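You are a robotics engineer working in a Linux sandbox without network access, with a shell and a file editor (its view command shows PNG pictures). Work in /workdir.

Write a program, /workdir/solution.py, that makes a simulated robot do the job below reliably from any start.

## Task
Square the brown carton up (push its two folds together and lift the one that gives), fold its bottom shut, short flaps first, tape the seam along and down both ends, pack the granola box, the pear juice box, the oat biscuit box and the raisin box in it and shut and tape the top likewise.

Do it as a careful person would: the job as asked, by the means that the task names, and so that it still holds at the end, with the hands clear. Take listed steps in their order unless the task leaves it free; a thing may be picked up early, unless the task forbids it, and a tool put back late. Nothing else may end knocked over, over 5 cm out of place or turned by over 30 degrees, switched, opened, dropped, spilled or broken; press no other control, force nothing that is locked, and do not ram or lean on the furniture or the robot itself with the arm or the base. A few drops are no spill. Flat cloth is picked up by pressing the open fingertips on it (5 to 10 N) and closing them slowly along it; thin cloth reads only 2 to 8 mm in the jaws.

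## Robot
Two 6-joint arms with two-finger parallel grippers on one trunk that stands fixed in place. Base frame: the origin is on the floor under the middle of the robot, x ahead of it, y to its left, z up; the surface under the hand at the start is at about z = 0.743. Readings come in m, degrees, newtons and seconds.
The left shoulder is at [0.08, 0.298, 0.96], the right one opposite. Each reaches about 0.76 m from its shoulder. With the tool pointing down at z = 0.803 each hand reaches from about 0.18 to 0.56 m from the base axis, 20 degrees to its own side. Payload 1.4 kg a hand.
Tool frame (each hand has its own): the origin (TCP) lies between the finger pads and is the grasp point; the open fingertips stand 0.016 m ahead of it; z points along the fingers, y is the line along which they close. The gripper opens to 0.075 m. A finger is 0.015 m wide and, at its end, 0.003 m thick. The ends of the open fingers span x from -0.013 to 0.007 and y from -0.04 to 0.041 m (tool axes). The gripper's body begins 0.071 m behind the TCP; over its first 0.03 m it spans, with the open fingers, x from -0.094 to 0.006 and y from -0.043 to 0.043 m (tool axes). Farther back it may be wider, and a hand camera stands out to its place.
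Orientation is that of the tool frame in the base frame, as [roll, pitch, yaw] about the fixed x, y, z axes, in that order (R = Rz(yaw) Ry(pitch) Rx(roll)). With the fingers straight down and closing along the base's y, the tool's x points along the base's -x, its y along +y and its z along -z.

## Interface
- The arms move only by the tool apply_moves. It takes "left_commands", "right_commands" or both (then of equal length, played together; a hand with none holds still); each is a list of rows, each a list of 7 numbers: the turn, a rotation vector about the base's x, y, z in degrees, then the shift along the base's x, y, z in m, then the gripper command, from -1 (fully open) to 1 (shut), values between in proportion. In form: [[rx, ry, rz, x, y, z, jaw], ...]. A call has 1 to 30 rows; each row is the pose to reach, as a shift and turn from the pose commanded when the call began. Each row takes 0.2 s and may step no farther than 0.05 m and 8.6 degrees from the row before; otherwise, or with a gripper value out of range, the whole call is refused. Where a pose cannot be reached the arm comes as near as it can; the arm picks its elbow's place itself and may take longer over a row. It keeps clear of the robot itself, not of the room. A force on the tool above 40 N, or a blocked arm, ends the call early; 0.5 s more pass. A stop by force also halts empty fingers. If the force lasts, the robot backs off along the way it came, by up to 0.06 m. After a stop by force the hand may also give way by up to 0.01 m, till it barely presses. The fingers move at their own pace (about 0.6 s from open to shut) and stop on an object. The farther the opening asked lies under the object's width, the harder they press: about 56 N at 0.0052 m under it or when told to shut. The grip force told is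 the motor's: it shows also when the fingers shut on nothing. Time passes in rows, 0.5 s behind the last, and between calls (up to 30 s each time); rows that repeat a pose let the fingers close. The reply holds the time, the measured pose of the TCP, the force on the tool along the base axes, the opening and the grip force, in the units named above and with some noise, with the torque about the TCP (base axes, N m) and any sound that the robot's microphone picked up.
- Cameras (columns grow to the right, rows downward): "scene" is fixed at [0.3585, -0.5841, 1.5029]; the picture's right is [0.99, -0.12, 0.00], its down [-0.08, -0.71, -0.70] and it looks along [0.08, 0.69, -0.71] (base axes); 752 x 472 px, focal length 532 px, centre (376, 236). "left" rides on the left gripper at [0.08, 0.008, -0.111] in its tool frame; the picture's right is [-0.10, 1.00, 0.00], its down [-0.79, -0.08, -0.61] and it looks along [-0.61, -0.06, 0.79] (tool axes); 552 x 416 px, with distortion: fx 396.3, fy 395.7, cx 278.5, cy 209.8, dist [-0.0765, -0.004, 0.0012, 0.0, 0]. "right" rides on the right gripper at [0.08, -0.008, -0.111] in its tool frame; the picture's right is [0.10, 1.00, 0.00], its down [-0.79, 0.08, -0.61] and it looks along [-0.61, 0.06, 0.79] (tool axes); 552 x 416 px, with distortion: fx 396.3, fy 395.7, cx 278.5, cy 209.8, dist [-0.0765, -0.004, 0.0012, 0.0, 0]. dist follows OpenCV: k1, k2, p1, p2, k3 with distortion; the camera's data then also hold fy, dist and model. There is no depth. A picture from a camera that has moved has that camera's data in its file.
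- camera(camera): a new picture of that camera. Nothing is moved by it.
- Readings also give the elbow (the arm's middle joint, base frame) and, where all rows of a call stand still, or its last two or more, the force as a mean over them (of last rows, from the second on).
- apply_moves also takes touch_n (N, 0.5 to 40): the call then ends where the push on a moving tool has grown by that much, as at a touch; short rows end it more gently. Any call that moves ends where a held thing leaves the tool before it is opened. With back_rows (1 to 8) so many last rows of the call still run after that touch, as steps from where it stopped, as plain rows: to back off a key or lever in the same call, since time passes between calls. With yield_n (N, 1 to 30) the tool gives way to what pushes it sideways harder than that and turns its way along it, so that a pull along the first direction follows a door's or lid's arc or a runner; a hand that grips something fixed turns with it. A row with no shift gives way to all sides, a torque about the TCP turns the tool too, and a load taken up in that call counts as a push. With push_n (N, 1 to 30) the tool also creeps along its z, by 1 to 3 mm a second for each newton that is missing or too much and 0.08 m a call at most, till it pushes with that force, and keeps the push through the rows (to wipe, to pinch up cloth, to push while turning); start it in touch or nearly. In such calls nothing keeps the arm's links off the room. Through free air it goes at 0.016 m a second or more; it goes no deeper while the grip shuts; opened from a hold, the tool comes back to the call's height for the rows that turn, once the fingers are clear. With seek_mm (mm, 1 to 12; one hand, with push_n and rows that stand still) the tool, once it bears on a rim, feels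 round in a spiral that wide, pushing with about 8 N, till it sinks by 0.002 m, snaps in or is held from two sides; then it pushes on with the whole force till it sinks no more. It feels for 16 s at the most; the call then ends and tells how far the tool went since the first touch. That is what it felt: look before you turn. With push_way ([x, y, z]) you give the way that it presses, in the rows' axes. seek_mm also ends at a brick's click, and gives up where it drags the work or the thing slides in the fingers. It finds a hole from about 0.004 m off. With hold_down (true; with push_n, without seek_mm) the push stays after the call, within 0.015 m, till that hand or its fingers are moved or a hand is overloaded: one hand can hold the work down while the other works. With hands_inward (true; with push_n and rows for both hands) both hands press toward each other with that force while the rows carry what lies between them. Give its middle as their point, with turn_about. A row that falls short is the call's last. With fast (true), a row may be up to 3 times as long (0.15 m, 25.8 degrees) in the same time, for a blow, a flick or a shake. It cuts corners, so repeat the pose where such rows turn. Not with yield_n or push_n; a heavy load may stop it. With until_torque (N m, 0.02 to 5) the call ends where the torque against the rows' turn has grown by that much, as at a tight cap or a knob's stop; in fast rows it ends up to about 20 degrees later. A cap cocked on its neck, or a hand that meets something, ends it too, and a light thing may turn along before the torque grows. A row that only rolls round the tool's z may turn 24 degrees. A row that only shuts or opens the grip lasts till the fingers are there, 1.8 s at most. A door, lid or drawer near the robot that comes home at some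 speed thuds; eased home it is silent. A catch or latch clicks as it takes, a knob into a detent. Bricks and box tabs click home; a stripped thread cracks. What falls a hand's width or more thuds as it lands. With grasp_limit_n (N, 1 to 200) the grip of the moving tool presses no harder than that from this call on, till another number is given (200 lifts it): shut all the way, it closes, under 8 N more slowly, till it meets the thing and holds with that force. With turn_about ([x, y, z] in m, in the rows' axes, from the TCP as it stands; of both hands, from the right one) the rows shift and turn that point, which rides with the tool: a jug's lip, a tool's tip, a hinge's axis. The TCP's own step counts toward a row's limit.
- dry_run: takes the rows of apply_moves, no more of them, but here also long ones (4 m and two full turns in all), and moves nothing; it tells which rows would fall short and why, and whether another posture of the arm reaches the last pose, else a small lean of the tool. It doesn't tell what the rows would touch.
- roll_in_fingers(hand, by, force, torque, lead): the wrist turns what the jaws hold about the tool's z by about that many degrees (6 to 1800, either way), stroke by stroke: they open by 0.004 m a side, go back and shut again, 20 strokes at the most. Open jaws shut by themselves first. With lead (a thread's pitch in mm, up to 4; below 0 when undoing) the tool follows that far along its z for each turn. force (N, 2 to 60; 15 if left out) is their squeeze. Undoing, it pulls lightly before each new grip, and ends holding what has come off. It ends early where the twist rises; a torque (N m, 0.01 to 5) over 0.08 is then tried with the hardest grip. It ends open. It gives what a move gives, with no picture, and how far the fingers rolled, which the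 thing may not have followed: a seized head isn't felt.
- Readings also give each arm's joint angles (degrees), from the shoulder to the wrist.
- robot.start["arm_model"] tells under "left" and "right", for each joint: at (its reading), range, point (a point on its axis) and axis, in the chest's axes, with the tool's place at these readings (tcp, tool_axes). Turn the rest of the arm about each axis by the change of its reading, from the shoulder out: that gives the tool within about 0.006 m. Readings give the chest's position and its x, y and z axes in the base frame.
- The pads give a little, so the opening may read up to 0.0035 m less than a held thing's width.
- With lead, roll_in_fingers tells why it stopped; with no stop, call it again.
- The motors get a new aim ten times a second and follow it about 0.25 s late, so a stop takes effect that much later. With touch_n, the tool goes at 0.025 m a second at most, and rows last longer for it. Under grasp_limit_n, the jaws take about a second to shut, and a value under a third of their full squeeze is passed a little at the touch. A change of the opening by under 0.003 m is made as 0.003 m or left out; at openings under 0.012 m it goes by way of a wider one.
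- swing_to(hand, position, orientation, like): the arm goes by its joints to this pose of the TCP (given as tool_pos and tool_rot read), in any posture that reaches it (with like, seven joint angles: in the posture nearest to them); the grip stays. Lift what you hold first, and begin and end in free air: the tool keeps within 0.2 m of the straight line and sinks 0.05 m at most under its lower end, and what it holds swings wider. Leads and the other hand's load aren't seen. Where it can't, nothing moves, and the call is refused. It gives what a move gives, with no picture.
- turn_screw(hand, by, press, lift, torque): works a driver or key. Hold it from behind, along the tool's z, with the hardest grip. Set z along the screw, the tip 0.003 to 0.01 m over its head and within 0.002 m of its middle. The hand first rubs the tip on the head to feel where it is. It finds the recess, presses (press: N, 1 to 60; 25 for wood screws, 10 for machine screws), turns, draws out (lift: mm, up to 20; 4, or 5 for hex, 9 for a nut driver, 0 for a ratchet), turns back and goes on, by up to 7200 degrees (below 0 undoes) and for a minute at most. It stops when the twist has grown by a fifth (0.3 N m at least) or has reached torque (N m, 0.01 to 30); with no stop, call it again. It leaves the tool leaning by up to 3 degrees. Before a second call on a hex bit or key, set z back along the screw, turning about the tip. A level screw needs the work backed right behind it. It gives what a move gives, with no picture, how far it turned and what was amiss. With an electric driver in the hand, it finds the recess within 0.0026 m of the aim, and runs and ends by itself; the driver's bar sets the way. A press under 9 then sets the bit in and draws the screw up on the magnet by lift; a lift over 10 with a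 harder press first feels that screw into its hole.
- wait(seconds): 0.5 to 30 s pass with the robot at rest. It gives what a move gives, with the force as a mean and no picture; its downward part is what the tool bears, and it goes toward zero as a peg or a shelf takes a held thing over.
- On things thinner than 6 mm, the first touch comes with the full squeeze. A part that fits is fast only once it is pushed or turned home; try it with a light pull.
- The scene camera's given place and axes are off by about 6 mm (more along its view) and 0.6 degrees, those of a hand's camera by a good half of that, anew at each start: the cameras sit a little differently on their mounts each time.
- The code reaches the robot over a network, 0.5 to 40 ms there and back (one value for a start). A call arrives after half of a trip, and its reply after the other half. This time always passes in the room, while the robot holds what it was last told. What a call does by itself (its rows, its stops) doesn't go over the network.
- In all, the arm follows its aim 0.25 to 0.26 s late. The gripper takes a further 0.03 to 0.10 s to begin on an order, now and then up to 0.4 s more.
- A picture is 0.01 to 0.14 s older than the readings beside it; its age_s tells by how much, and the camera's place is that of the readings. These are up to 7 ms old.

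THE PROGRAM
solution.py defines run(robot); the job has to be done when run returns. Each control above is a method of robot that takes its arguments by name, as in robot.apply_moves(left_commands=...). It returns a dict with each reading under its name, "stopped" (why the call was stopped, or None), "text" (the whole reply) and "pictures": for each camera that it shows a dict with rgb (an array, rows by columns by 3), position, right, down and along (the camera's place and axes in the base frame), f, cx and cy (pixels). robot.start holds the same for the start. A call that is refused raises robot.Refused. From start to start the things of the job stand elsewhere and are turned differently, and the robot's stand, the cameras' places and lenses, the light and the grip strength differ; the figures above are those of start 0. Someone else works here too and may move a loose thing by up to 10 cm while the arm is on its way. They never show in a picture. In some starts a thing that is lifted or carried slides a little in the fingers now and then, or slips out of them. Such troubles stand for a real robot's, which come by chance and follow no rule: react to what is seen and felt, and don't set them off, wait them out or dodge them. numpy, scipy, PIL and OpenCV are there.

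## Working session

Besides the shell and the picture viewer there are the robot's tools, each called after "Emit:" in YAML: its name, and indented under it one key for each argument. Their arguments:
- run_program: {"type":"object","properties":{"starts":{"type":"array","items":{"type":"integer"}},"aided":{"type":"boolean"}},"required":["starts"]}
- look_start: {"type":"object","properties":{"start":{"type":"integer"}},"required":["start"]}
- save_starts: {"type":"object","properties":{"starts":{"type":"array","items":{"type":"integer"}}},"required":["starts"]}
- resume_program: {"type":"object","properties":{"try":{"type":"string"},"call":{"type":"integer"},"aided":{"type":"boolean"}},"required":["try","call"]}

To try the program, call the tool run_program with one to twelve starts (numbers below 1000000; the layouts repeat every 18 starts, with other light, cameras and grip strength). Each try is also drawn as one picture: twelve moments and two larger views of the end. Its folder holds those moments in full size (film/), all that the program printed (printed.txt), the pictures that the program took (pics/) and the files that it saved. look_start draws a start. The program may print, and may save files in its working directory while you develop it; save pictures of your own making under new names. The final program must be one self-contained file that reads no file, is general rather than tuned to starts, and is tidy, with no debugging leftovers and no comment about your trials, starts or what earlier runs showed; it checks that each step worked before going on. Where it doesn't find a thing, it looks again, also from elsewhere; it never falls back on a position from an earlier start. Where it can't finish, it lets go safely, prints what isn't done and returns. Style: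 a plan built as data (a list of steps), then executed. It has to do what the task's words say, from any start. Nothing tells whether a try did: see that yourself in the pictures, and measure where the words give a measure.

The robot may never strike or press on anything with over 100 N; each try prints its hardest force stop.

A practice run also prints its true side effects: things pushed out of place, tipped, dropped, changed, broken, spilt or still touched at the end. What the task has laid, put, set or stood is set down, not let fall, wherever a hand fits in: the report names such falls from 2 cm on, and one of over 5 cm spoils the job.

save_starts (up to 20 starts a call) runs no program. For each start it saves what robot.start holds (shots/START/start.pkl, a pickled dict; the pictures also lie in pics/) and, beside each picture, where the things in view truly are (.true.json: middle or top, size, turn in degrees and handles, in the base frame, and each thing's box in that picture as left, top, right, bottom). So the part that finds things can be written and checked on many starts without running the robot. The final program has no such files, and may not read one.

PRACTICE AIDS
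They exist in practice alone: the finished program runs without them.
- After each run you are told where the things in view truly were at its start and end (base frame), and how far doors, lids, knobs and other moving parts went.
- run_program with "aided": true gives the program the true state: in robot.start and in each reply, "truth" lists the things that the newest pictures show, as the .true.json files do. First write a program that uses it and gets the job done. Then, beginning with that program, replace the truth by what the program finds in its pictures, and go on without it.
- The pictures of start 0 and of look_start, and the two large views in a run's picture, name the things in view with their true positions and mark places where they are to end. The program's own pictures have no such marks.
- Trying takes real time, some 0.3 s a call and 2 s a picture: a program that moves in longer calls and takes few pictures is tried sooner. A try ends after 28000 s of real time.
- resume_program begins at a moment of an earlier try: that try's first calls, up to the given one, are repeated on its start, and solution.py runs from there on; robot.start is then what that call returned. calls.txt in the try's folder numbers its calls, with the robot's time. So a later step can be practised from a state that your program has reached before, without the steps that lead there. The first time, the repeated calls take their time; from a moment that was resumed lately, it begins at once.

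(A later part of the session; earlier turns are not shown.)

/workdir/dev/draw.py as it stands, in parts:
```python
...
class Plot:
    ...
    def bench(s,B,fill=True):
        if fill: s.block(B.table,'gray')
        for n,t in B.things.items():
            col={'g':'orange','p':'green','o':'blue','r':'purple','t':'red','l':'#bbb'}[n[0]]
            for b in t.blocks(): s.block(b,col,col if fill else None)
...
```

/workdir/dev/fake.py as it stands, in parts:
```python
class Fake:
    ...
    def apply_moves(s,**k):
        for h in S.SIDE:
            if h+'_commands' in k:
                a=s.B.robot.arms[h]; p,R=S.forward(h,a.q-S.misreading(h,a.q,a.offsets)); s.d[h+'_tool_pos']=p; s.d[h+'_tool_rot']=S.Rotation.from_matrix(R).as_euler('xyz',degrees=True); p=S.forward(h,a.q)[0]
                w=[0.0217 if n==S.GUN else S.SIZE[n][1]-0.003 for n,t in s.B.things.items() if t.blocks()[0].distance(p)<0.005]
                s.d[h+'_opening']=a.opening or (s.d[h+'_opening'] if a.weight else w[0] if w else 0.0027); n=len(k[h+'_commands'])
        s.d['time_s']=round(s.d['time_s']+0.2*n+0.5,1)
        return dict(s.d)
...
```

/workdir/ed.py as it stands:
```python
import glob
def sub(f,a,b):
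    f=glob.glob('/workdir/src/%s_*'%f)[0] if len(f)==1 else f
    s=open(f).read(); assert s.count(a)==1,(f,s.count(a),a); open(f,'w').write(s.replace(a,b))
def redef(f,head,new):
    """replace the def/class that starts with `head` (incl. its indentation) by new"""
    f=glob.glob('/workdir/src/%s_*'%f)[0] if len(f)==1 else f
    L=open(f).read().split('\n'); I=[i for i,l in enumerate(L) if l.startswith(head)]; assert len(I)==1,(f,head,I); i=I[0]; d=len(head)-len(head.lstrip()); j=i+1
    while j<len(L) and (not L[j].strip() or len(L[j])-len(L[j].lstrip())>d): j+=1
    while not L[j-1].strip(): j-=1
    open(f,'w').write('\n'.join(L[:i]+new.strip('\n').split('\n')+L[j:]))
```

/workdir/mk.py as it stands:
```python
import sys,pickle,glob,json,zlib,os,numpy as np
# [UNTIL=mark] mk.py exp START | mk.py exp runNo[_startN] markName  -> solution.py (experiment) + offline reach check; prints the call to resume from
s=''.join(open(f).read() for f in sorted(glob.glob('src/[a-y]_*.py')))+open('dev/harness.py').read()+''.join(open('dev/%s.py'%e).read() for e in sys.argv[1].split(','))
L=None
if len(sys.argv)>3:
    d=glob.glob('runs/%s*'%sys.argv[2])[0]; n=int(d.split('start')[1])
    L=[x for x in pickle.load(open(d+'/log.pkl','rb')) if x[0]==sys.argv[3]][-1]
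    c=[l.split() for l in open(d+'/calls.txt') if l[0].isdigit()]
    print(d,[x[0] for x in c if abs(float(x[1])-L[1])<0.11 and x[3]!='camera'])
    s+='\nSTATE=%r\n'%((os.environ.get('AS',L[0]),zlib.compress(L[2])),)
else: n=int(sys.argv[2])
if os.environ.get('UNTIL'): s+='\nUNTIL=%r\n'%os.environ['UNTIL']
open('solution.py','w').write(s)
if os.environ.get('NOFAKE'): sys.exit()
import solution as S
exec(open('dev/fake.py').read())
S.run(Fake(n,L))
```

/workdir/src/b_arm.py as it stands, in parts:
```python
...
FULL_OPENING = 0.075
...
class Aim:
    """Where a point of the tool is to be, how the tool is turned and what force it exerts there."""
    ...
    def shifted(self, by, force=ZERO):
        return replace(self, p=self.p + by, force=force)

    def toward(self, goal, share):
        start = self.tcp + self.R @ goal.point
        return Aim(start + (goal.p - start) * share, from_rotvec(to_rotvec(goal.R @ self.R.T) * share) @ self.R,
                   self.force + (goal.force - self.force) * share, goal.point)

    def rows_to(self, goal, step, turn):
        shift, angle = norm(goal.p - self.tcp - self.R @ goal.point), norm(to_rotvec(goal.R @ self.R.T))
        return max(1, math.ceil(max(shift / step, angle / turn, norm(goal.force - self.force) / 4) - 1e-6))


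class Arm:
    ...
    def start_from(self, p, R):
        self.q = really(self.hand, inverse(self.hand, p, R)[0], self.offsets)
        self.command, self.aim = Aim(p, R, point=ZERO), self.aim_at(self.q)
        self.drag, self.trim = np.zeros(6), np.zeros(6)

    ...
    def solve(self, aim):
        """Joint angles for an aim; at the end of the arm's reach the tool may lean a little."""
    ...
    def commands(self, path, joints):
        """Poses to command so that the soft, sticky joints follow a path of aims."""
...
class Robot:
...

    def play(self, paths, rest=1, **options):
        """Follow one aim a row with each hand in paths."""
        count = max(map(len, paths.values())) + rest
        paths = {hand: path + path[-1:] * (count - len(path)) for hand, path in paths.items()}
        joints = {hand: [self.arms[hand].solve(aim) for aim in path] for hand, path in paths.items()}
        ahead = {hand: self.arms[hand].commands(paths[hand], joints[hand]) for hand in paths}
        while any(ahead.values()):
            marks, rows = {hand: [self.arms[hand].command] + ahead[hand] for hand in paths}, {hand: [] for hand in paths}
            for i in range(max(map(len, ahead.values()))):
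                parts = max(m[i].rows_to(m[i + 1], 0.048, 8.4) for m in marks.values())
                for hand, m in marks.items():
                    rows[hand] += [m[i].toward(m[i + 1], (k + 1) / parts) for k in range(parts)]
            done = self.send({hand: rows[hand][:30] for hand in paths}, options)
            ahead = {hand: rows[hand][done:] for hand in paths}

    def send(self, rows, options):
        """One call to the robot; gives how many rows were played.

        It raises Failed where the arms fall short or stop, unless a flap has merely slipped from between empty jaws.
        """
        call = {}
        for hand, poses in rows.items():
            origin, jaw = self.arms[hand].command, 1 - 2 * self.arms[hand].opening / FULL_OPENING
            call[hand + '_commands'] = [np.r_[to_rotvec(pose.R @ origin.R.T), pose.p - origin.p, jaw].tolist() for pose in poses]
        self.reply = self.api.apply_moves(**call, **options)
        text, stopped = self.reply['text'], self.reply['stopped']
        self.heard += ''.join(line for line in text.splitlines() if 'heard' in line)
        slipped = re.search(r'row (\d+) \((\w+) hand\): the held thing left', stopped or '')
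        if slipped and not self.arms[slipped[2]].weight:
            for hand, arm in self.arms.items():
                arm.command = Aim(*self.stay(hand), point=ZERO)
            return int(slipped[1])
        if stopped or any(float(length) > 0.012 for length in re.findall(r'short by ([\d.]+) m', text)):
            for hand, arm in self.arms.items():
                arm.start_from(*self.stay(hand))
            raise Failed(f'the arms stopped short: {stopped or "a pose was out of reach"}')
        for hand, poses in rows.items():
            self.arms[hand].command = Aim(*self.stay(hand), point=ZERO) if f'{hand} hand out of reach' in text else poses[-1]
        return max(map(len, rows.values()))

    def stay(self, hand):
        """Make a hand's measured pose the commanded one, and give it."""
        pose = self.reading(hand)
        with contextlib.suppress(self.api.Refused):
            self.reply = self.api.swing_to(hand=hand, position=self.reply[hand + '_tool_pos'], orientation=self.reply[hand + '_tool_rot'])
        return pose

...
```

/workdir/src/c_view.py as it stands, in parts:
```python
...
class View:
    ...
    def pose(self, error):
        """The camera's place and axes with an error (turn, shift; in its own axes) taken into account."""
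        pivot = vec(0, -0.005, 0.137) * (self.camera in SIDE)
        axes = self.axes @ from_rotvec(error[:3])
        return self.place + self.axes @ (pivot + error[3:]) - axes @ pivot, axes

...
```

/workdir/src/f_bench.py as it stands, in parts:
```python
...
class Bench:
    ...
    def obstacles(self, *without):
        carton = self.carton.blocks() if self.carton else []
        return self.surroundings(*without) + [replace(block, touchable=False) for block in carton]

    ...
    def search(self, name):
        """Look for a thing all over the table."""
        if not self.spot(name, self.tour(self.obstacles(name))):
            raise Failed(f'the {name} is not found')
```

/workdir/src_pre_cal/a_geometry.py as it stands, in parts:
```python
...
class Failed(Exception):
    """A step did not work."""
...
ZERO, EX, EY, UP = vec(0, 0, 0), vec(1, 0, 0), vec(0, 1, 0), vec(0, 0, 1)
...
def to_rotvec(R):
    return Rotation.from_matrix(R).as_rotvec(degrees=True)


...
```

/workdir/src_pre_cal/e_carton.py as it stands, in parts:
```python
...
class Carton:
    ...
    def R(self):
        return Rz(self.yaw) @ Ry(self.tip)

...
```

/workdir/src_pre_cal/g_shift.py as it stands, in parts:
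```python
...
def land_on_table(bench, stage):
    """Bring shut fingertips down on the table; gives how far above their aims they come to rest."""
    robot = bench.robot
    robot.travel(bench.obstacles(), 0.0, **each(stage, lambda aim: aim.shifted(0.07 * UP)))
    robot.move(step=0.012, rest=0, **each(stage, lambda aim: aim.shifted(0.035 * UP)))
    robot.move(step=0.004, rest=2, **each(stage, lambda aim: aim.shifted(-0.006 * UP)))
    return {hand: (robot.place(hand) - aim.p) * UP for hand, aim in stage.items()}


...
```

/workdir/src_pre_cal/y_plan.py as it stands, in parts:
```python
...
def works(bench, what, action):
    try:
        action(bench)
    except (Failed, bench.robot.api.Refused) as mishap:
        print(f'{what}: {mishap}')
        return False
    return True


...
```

```bash
cd /workdir && cat > /tmp/e3.py <<'EOF'
exec(open('ed.py').read())
redef('b','    def play(','''    def play(self, paths, rest=1, **options):
        """Follow one aim a row with each hand in paths."""
        count = max(map(len, paths.values())) + rest
        paths = {hand: path + path[-1:] * (count - len(path)) for hand, path in paths.items()}
        joints = {hand: [self.arms[hand].solve(aim) for aim in path] for hand, path in paths.items()}
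        ahead = {hand: self.arms[hand].commands(paths[hand], joints[hand]) for hand in paths}
        for _ in range(count + 2):
            marks, rows = {hand: [self.arms[hand].command] + ahead[hand] for hand in paths}, {hand: [] for hand in paths}
            for i in range(max(map(len, ahead.values()))):
                parts = max(m[i].rows_to(m[i + 1], 0.048, 8.4) for m in marks.values())
                for hand, m in marks.items():
                    rows[hand] += [m[i].toward(m[i + 1], (k + 1) / parts) for k in range(parts)]
            played = self.send({hand: rows[hand][:30] for hand in paths}, options)
            ahead = {hand: rows[hand][played:] for hand in paths}
            if not any(ahead.values()):
                return
        self.halt('they do not get on')
''')
redef('b','    def send(','''    def send(self, rows, options):
        """One call to the robot; gives how many rows were played.

        It does no harm where a call ends because a row falls a little short or a flap slips from between the jaws.
        """
        call = {}
        for hand, poses in rows.items():
            origin, jaw = self.arms[hand].command, 1 - 2 * self.arms[hand].opening / FULL_OPENING
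            call[hand + '_commands'] = [np.r_[to_rotvec(pose.R @ origin.R.T), pose.p - origin.p, jaw].tolist() for pose in poses]
        self.reply = self.api.apply_moves(**call, **options)
        text, stopped = self.reply['text'], self.reply['stopped']
        self.heard += ''.join(line for line in text.splitlines() if 'heard' in line)
        slipped = re.search(r'row (\\d+) \\((\\w+) hand\\): the held thing left', stopped or '')
        short = re.search(r'out of reach.*?row (\\d+).*?short by ([\\d.]+) m', text)
        if stopped and (not slipped or self.arms[slipped[2]].weight) or short and float(short[2]) > 0.035:
            self.halt(stopped or 'a pose is out of reach')
        played = int((slipped or short)[1]) if slipped or short else max(map(len, rows.values()))
        for hand, arm in self.arms.items():
            if slipped or f'{hand} hand out of reach' in text:
                arm.command = Aim(*self.stay(hand), point=ZERO)
            elif hand in rows:
                arm.command = rows[hand][played - 1]
        return played

    def halt(self, why):
        for hand, arm in self.arms.items():
            arm.start_from(*self.stay(hand))
        raise Failed(f'the arms have stopped: {why}')
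''')
sub('y','except (Failed, bench.robot.api.Refused)','except (Failed, ValueError, bench.robot.api.Refused)')
EOF
python3 /tmp/e3.py; cat src/h_square.py src/i_fold.py; cat /tmp/all0.txt
```

```text
# ---------------------------------------------------------------- squaring the carton and turning it

FOLDING_PLACE, TAPING_PLACE = (0.43, -0.06, 0), (0.43, -0.15, 46)      # x, y and yaw that suit the arms
PADDLE = vec(0.006, 0, 0.012)      # the narrow side of the shut fingertips
RUN_UP = 0.035                     # how far the right hand comes, pushing the carton up to the left one at the last
OUT_OF_SQUARE = 24                 # as much skew as the short flaps take out when they are folded


def at_folds(flat, wall, force=0.0, gap=0.0):
    """Aims at both folds of a carton that lay flat, once its right wall has risen by an angle."""
    R = Rz(flat.yaw)
    left = flat.place + R @ vec(0, 0.207, 0)
    right = flat.place + R @ vec(0, -0.037 - gap - 0.17 * cos(wall), 0.17 * sin(wall))
    push = unit(left - right) * force
    paddle = R @ Rx(max(-25, 8 - 0.35 * wall)) @ Ry(-0.15 * wall) @ slant(0.2 * max(0, wall - 60) - 75, 90)
    wrist_roll = inverse('right', right - paddle @ PADDLE, paddle)[0][5]
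    paddle = paddle @ Rz(np.clip(Q_MAX[5] - 11 - wrist_roll, -0.3 * wall, 0))
    return {'left': Aim(left, R @ slant(-65, 42, -70), -push * LEVEL - 7 * UP),
            'right': Aim(right - 0.006 * UP * min(1, wall / 8), paddle, push - 4 * UP * (wall == 0), PADDLE)}


def spring_open(robot, stages):
    """Push the folds together and lift the right one until the carton gives."""
    def span():
        return norm(robot.place('left') - robot.place('right'))

    robot.follow(stages(*((0, force) for force in np.linspace(0, 8, 14))), step=0.004)
    folds_report('closed')
    at_first = span()
    if at_first < 0.38:
        raise Failed('the fingertips miss the folds')
    for lift, force in ((8, 30), (12, 33), (16, 36)):
        robot.follow(stages(*((lift, force - less) for less in (20, 10, 5, 2, 0))), step=0.01, rest=3)
        folds_report('pressed')
        robot.follow(stages((lift + 4, force - 4), (lift + 8, force - 10), (lift + 14, 15), (36, 10)), step=0.012)
        folds_report('raised')
        if span() < 0.33:
            raise Failed('a fingertip slips off its fold')
        if span() < at_first - 0.009:
            return
        print('      no give at', force)
        robot.follow(stages((20, 10), (0, 8)), step=0.012)
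    raise Failed('the carton does not give')


def raise_walls(bench, flat):
    """Bring the lying carton's short walls upright, with the left fingertip as a stop at its lower fold."""
    robot, leftward = bench.robot, flat.R[:, 1]
    begin = 0 if bench.carton.flat else max(0, 80 + bench.carton.skew)
    rise = land_on_table(bench, at_folds(flat, begin, gap=RUN_UP))
    folds_report('landed')

    def stages(*schedule):
        return [{hand: aim.shifted(rise[hand] * (hand == 'left' or wall == 0), aim.force)
                 for hand, aim in at_folds(flat, wall, force).items()} for wall, force in schedule]

    if begin < 25:
        spring_open(robot, stages)
    else:
        robot.follow(stages((begin, 3)), step=0.005)
    bench.carton = replace(flat.moved(0.085 * leftward), skew=10.0)
    robot.follow(stages(*((wall, 10 - 0.06 * wall) for wall in np.linspace(max(begin, 42), 100, 7))), step=0.012)
    robot.move(left=[robot.aim('left').shifted(away * leftward + up * UP) for away, up in ((0.02, 0.01), (0.05, 0.07), (0.15, 0.18))])


def set_creases(bench, flat):
    """Push the right wall well past upright and hold it there, so that it springs back to square."""
    robot, leftward = bench.robot, flat.R[:, 1]

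    def paddle(wall, slide=0.025, force=ZERO):
        return replace(at_folds(flat.moved(slide * leftward), wall)['right'], force=force)

    robot.move(right=[paddle(105 + 35 * k ** 1.2, 0.04 * k - 0.015, -7 * UP) for k in np.linspace(0, 1, 5)], step=0.012, rest=25)
    bench.carton = replace(flat.moved(0.15 * leftward), skew=0.0)
    robot.move(right=[paddle(wall) for wall in np.linspace(135, 70, 5)], step=0.01)
    robot.move(right=robot.aim('right').shifted(0.03 * UP - 0.05 * leftward))


def flattened(carton):
    """Where a lying carton would be if it fell flat and were pushed a little to the left."""
    return replace(carton.moved((0.012 - WIDTH / 2 * (1 + sin(carton.skew))) * carton.R[:, 1]), skew=FOLDED_FLAT)


def room_to_square(bench, carton):
    flat, leftward = flattened(carton), carton.R[:, 1]
    tube = replace(flat.moved(0.15 * leftward), skew=0.0)
    stages = [at_folds(flat, 0, gap=RUN_UP), *(at_folds(flat, wall) for wall in (0, 50, 100, 140))]
    spare = min(*(bench.robot.comfort(hand, [(stage[hand].shifted(-0.01 * UP), bench.surroundings()[1:]) for stage in stages], 0.0)[0]
                  for hand in SIDE), bench.free_round(flat.moved(0.09 * leftward), on_table=False), bench.free_round(tube))
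    return spare if spare < 0 else min(spare, max(room_to_stand(bench, tube), 0.002))


def square_up(bench):
    if bench.carton.flat:
        bring_carton(bench, (0.45, -0.2, 0), room_to_square)
    if bench.carton.skew < -OUT_OF_SQUARE:
        flat = flattened(bench.carton)
        raise_walls(bench, flat)
        set_creases(bench, flat)
        bench.look((0.02, 6, 6, 2), [replace(bench.carton, skew=skew) for skew in (0.0, -15.0)] + [flat])
    if bench.carton.skew < -OUT_OF_SQUARE:
        raise Failed('the carton springs back')


def pinch_flap(bench, hand, before, pinch):
    robot = bench.robot
    robot.travel(bench.obstacles(), 0.05, **{OTHER[hand]: bench.resting(OTHER[hand]), hand: before})
    robot.settle(hand)
    robot.move(step=0.015, **{hand: pinch})
    robot.grip(**{hand: 0.0})
    if not 0.001 < robot.opening(hand) < 0.01:
        robot.grip(**{hand: 0.05})
        raise Failed('the flap is not between the fingers')


def on_far_flap(carton, hand, pitch, out=0.0):
    """A hand's aim for pinching the far long flap; its fingers are pitched as if the carton were."""
    side = SIDE[hand]
    return Aim(carton.at(WIDTH / 2, -0.06 * side, HEIGHT / 2 + FLAP - 0.022 + out),
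               Rz(carton.yaw) @ Ry(pitch) @ Rx(30 * side) @ Rz(90 * side), point=ZERO)


def raising(hand, lying, standing):
    """A hand's aims for standing the carton up: before the pinch, along the arc, down, and after it."""
    start, end, z = on_far_flap(lying, hand, 103), on_far_flap(standing, hand, 169), lying.place[2]
    aims = [on_far_flap(lying, hand, 110, 0.05).shifted(0.008 * UP)]
    for k in np.linspace(0, 1, 9):
        p = (start.p + (end.p - 0.027 * standing.R[:, 0] - start.p) * k * k) * LEVEL
        aims.append(replace(start.toward(end, k), p=p + (z + (end.p[2] - z) * sin(70 * k) + (start.p[2] - z) * cos(70 * k)) * UP))
    return aims + [end.shifted(-0.007 * standing.R[:, 0]),
                   on_far_flap(standing, hand, 160).shifted(standing.R @ vec(-0.027, 0.05 * SIDE[hand], 0.06))]


def plan_raising(bench, lying):
    """The room to spare, the hand that stands the carton up, and where: as near as may be to where it is folded."""
    nearest, best = replace(lying.moved(-0.03 * direction(lying.yaw)), tip=0.0), (-1.0, None, None)
    for share, (hand, x, y) in itertools.product((1, 0.5, 0), (('right', 0.41, -0.07), ('left', 0.38, 0.01))):
        standing = nearest.toward(replace(nearest, place=vec(x, y, bench.z), yaw=0.0), share, share)
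        stages = [(aim, bench.surroundings()) for aim in raising(hand, lying, standing)[::2]]
        spare = min(bench.free_round(standing), bench.free_round(replace(lying.toward(standing, 0.4, 0.4), tip=lying.tip)) + 0.005,
                    bench.robot.comfort(hand, stages, 0.05)[0])
        best = max(best, (spare, hand, standing), key=lambda option: option[0])
        if spare > 0.016:
            break
    return best


def room_to_stand(bench, lying):
    return plan_raising(bench, lying)[0]


def stand_up(bench):
    """Lift the lying carton by its upper flap until it stands with that end up."""
    robot = bench.robot
    if bench.carton.tip:
        bring_carton(bench, (bench.carton.place[0], -0.07, 0), room_to_stand)
        _, hand, standing = plan_raising(bench, bench.carton)
        before, pinch, *arc, down, after = raising(hand, bench.carton, standing)
        pinch_flap(bench, hand, before, pinch)
        robot.relax(hand)
        bench.carton = standing
        robot.move(turn=5, step=0.02, rest=0, **{hand: arc})
        robot.move(step=0.008, rest=2, **{hand: down})
        robot.grip(**{hand: 0.05})
        robot.move(**{hand: after})
        bench.look()
    if bench.carton.tip:
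        raise Failed('the carton still lies on its side')


# ---------------------------------------------------------------- folding the flaps

BENT, CREASED = 14, 40            # least angles at which a flap rests once it has been bent, and folded right down


def against_flap(carton, name, tool, angle, radius=0.074, force=0.0, gap=0.0):
    """A tool's aim on a flap that stands at an angle; the tool's own p shifts it along the crease."""
    spot, normal = carton.on_flap(name, angle, radius)
    return tool.shifted(spot + (0.002 + gap) * normal, -force * normal)


def fold_against(bench, hand, name, tool, brace):
    """Fold a flap, pushing harder where it sticks, while the other hand takes up the push at the aim `brace`."""
    robot, carton, other = bench.robot, bench.carton, OTHER[hand]
    crease, outward = carton.on_flap(name, 0, 0)
    angle, radius, force, slid = carton.flaps[name], 0.069, 4.5, ZERO
    for _ in range(15):
        aim = against_flap(carton, name, tool, angle + 10 + angle / 12, radius, force)
        robot.move(step=0.008, **{hand: aim.shifted(slid, aim.force), other: replace(brace, force=brace.force - aim.force * LEVEL)})
        slid = ((robot.place(other) - brace.p) @ outward) * outward
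        tip = robot.place(hand) - crease - slid
        gained = angle_of(tip[2], -tip @ outward) - angle
        angle, force = angle + gained, np.clip(force + (8 - gained) / 4, 4, 11)
        wanted = np.interp(angle, (32, 52), (0.071, 0.06))
        radius = np.clip(radius + 0.7 * (wanted - math.hypot(tip[2], tip @ outward)), 0.046, 0.08)
        peek(bench, 'scene', 'left'); tips(bench, angle, force, radius * 1000)
        if angle > 56:
            bench.carton = carton.moved(slid).folded(**{name: 50.0})
            return bench.carton
    raise Failed(f'the {name} flap does not fold')


def crease_pinch(bench, carton, name):
    """The room to spare, the hand, and its aims for bending a flap by a pinch: before, at each angle, and after."""
    lean, along, roll = combinations(range(-70, 71, 10), (-0.6, -0.36, -0.12, 0.12, 0.36, 0.6), (0, 180))
    carton = replace(carton.shut() if name in LONG_FLAPS else carton, skew=0.0)
    options = []
    for hand in SIDE:
        tests = []
        for angle, radius in ((0, 0.115), (0, 0.073), (12, 0.073), (25, 0.073), (38, 0.073), (50, 0.073), (25, 0.115)):
            spot, normal = carton.on_flap(name, angle, radius)
            aims = Aim(spot - CARD / 2 * normal + along[:, None] * (carton.R @ carton.wall(name)[2]),
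                       carton.R @ Rz(WALLS[name] - 90) @ Rx(angle) @ Ry(180 - lean) @ Rz(roll), point=ZERO)
            tests.append((aims, bench.surroundings() + carton.folded(**{name: angle}).blocks()))
        spare = bench.robot.comfort(hand, tests, 0.03)
        merit = np.minimum(spare, 0.015) - np.abs(along) / 200 - np.abs(lean) / 30000
        options.append((merit.max(), spare[merit.argmax()], hand, [aims[merit.argmax()] for aims, _ in tests]))
    return max(options, key=lambda option: option[0])[1:]


def astride(carton, hand, roll):
    """An open hand astride the near long flap: its inner finger meets a short flap, the outer one, as it rolls, the long."""
    side = SIDE[hand]
    return Aim((roll / 4200 - 0.053) * carton.R[:, 0], carton.R @ slant(-68 * side, 21 + roll / 14, -roll * side),
               point=vec(-0.003, side * (FULL_OPENING / 2 + 0.002), 0.014))


def against_short_flaps(carton, roll, *where, **how):
    return {hand: against_flap(carton, hand, astride(carton, hand, roll), *where, **how) for hand in SIDE}


def room_for_short_flaps(bench, carton):
    marks = [(15, 0, 0.074, 0, 0.04), (15, 0, 0.01, 0, 0.012), (15, 80), (15, 108, 0.05), (85, 114, 0.05), (85, 95, 0.05)]
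    stages = [against_short_flaps(carton, *mark) for mark in marks]
    stages[-1] = each(stages[-1], lambda aim: aim.shifted(-0.1 * aim.R[:, 2]))
    return min(bench.robot.comfort(hand, [(stage[hand], bench.surroundings()) for stage in stages], FULL_OPENING)[0]
               for hand in SIDE) - 0.015


def break_crease(bench, name, usual):
    """Bend a flap for the first time. It is pinched, as the push that this takes would slip off or shear the carton."""
    robot = bench.robot
    bring_carton(bench, usual, lambda scene, carton: crease_pinch(scene, carton, name)[0] + 0.005)
    _, hand, (before, *arc, after) = crease_pinch(bench, bench.carton, name)
    pinch_flap(bench, hand, before, arc[0])
    robot.move(step=0.01, turn=5, rest=10, **{hand: arc[1:]})
    peek(bench, 'scene', hand); tips(bench)
    bench.carton = bench.carton.folded(**{name: 25.0})
    robot.move(rest=0, **{hand: arc[3:1:-1]})
    robot.grip(**{hand: 0.04})
    robot.move(**{hand: after})
    bench.look((0.015, 5, 4, 8), flaps=[name])
    if bench.carton.flaps[name] < BENT:
        raise Failed(f'the {name} flap does not bend')


def fold_short_flaps(bench):
    """Fold both short flaps in; then roll the hands, so that the near long flap comes over and keeps them down."""
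    robot = bench.robot
    for name in SIDE:
        if bench.carton.flaps[name] < BENT:
            break_crease(bench, name, FOLDING_PLACE)
    bring_carton(bench, FOLDING_PLACE, room_for_short_flaps)
    robot.travel(bench.obstacles(), FULL_OPENING, **against_short_flaps(bench.carton, 15, 0, gap=0.04))
    both = functools.partial(against_short_flaps, bench.carton)
    robot.settle(*SIDE)
    robot.move(rest=0, **both(15, 0, 0.07, gap=0.012))
    peek(bench, 'scene', 'left')
    robot.follow([both(15, angle, 0.068 - angle / 5000, min(6, angle / 7 - 2.5)) for angle in range(18, 109, 18)], step=0.01)
    peek(bench, 'scene', 'left'); tips(bench)
    robot.follow([both(roll, angle, 0.049, 7) for roll, angle in ((40, 108), (70, 110), (85, 114))], step=0.01, turn=5)
    robot.grip(left=0.04, right=0.04)
    robot.wait(2.5)
    peek(bench, 'scene', 'left', 'right')
    robot.grip(left=FULL_OPENING, right=FULL_OPENING)
    robot.follow([both(85, 95, 0.05), each(both(85, 95, 0.05), lambda aim: aim.shifted(-0.1 * aim.R[:, 2]))], step=0.012)
    bench.carton = bench.carton.folded(left=86.0, right=86.0, near=28.0)
    bench.look((0.015, 5, 2, 10), flaps=WALLS)
    if min(bench.carton.flaps[hand] for hand in SIDE) < 70:
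        raise Failed('the short flaps do not stay down')


def long_flap_tools(bench, carton):
    """The room to spare and each hand's posture: shut left fingertips on the far side, open right ones on the near.

    The upper right finger pushes the near flap down, and the lower one ends up in front of the near wall.
    """
    swivel, dip, roll = combinations(range(-75, 76, 15), range(15, 66, 10), range(-90, 91, 30))
    aside, steep = combinations(range(-20, 21, 10), (52, 58, 64))
    choices = {'left': (Aim(ZERO, slant(carton.yaw + 180 + swivel, dip, roll)), np.abs(swivel) + np.abs(dip - 35)),
               'right': (Aim(ZERO, slant(carton.yaw + aside, steep, 90), point=TIP + 0.039 * EY), np.abs(aside) + np.abs(steep - 58))}
    tools, least, other = {}, 1.0, None
    for hand, name in (('right', 'near'), ('left', 'far')):
        candidates, awkward = choices[hand]
        tests = [(against_flap(carton, name, candidates, angle, radius),
                  bench.surroundings() + carton.folded(near=angle, far=angle).blocks(), other)
                 for angle, radius in ((0, 0.0 if hand == 'left' else 0.074), (0, 0.074), (50, 0.074), (90, 0.06))]
        spare = bench.robot.comfort(hand, tests, FULL_OPENING * (hand == 'right'))
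        best = np.argmax(np.minimum(spare, 1.5 * ENOUGH) - awkward / 30000)
        tools[hand], least, other = candidates[best], min(least, spare[best]), bench.robot.arms[hand].joints(tests[-1][0][best])[0]
    return least, tools


def room_to_close(bench, carton):
    spare = room_to_tape(bench, carton)
    return spare if spare < 0 else min(spare, long_flap_tools(bench, carton)[0])


def press_long_flaps(bench, names):
    """Fold the near long flap right down and, if it is named too, the far one while the near one is held."""
    robot, flaps = bench.robot, bench.carton.flaps
    tools = long_flap_tools(bench, bench.carton)[1]

    def near(*where, **how):
        return against_flap(bench.carton, 'near', tools['right'], *where, **how)

    def far(*where, **how):
        return against_flap(bench.carton, 'far', tools['left'], *where, **how)

    robot.grip(left=0.0, right=FULL_OPENING)
    robot.travel(bench.obstacles(), left=far(0, 0, gap=0.03), right=near(flaps['near'], gap=0.03))
    robot.move(step=0.012, left=far(0, 0, gap=0.01), right=near(flaps['near'], gap=0.012))
    robot.settle(*SIDE)
    fold_against(bench, 'right', 'near', tools['right'], far(0, 0))
    robot.move(step=0.008, rest=0, right=near(90, 0.049, 10), left=far(0, 0, gap=0.006))
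    robot.move(step=0.015, rest=0, right=near(90, 0.064, 10), left=far(0, 0.02, gap=0.015))
    pressing = {'right': functools.partial(near, radius=0.058)}
    if 'far' in names:
        robot.move(step=0.015, left=far(flaps['far'], gap=0.012))
        robot.settle('left')
        peek(bench, 'scene', 'left'); tips(bench)
        fold_against(bench, 'left', 'far', tools['left'], robot.aim('right'))
        robot.move(step=0.008, left=far(90, 0.066, 9), right=near(90, 0.06, 9))
        pressing['left'] = functools.partial(far, radius=0.068)
    robot.wait(2.5)
    peek(bench, 'scene', 'left', 'right'); tips(bench)
    robot.relax(*SIDE)
    robot.follow([each(pressing, lambda aim_at: aim_at(angle)) for angle in range(90, 10, -15)])
    bench.carton = bench.carton.folded(left=88.0, right=88.0)
    bench.look((0.015, 5, 2, 8), flaps=names)
    if min(bench.carton.flaps[name] for name in names) < CREASED:
        raise Failed('a long flap springs back')


def fold_long_flaps(bench):
    """The near long flap goes first, as it keeps the short ones out of the way of the far one."""
    bring_carton(bench, TAPING_PLACE, room_to_close)
    if bench.carton.flaps['far'] < BENT:
        press_long_flaps(bench, ['near'])
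        break_crease(bench, 'far', TAPING_PLACE)
    press_long_flaps(bench, LONG_FLAPS)
  0 end 877.7 cpu 20 shifts 6 picks 9 drags 0 | 
  1 end 905.3 cpu 28 shifts 6 picks 9 drags 1 | 
 19 end 913.6 cpu 27 shifts 6 picks 10 drags 0 | 
  2 end 946.7 cpu 23 shifts 5 picks 12 drags 1 | 
 92 end 916.3 cpu 22 shifts 5 picks 11 drags 2 | 
  3 end 968.3 cpu 41 shifts 7 picks 9 drags 3 | 
 21 end 932.7 cpu 24 shifts 6 picks 11 drags 1 | 
  4 end 956.5 cpu 27 shifts 6 picks 12 drags 1 | 
 58 end 920.4 cpu 23 shifts 6 picks 11 drags 0 | 
```

```bash
cd /workdir && cat > /tmp/e4.py <<'EOF'
exec(open('ed.py').read())
sub('g','aim.shifted(-0.006 * UP)))','aim.shifted(-0.008 * UP)))')
EOF
python3 /tmp/e4.py
python3 mk.py p 4; cat /tmp/all0.txt | tail -n +10
```

```text
kinematics ok, cpu 26
  5 end 894.1 cpu 25 shifts 6 picks 9 drags 1 | 
 23 end 935.2 cpu 27 shifts 5 picks 11 drags 2 | 
  6 end 914.7 cpu 25 shifts 6 picks 11 drags 0 | 
  7 end 936.9 cpu 25 shifts 8 picks 9 drags 2 | 
```

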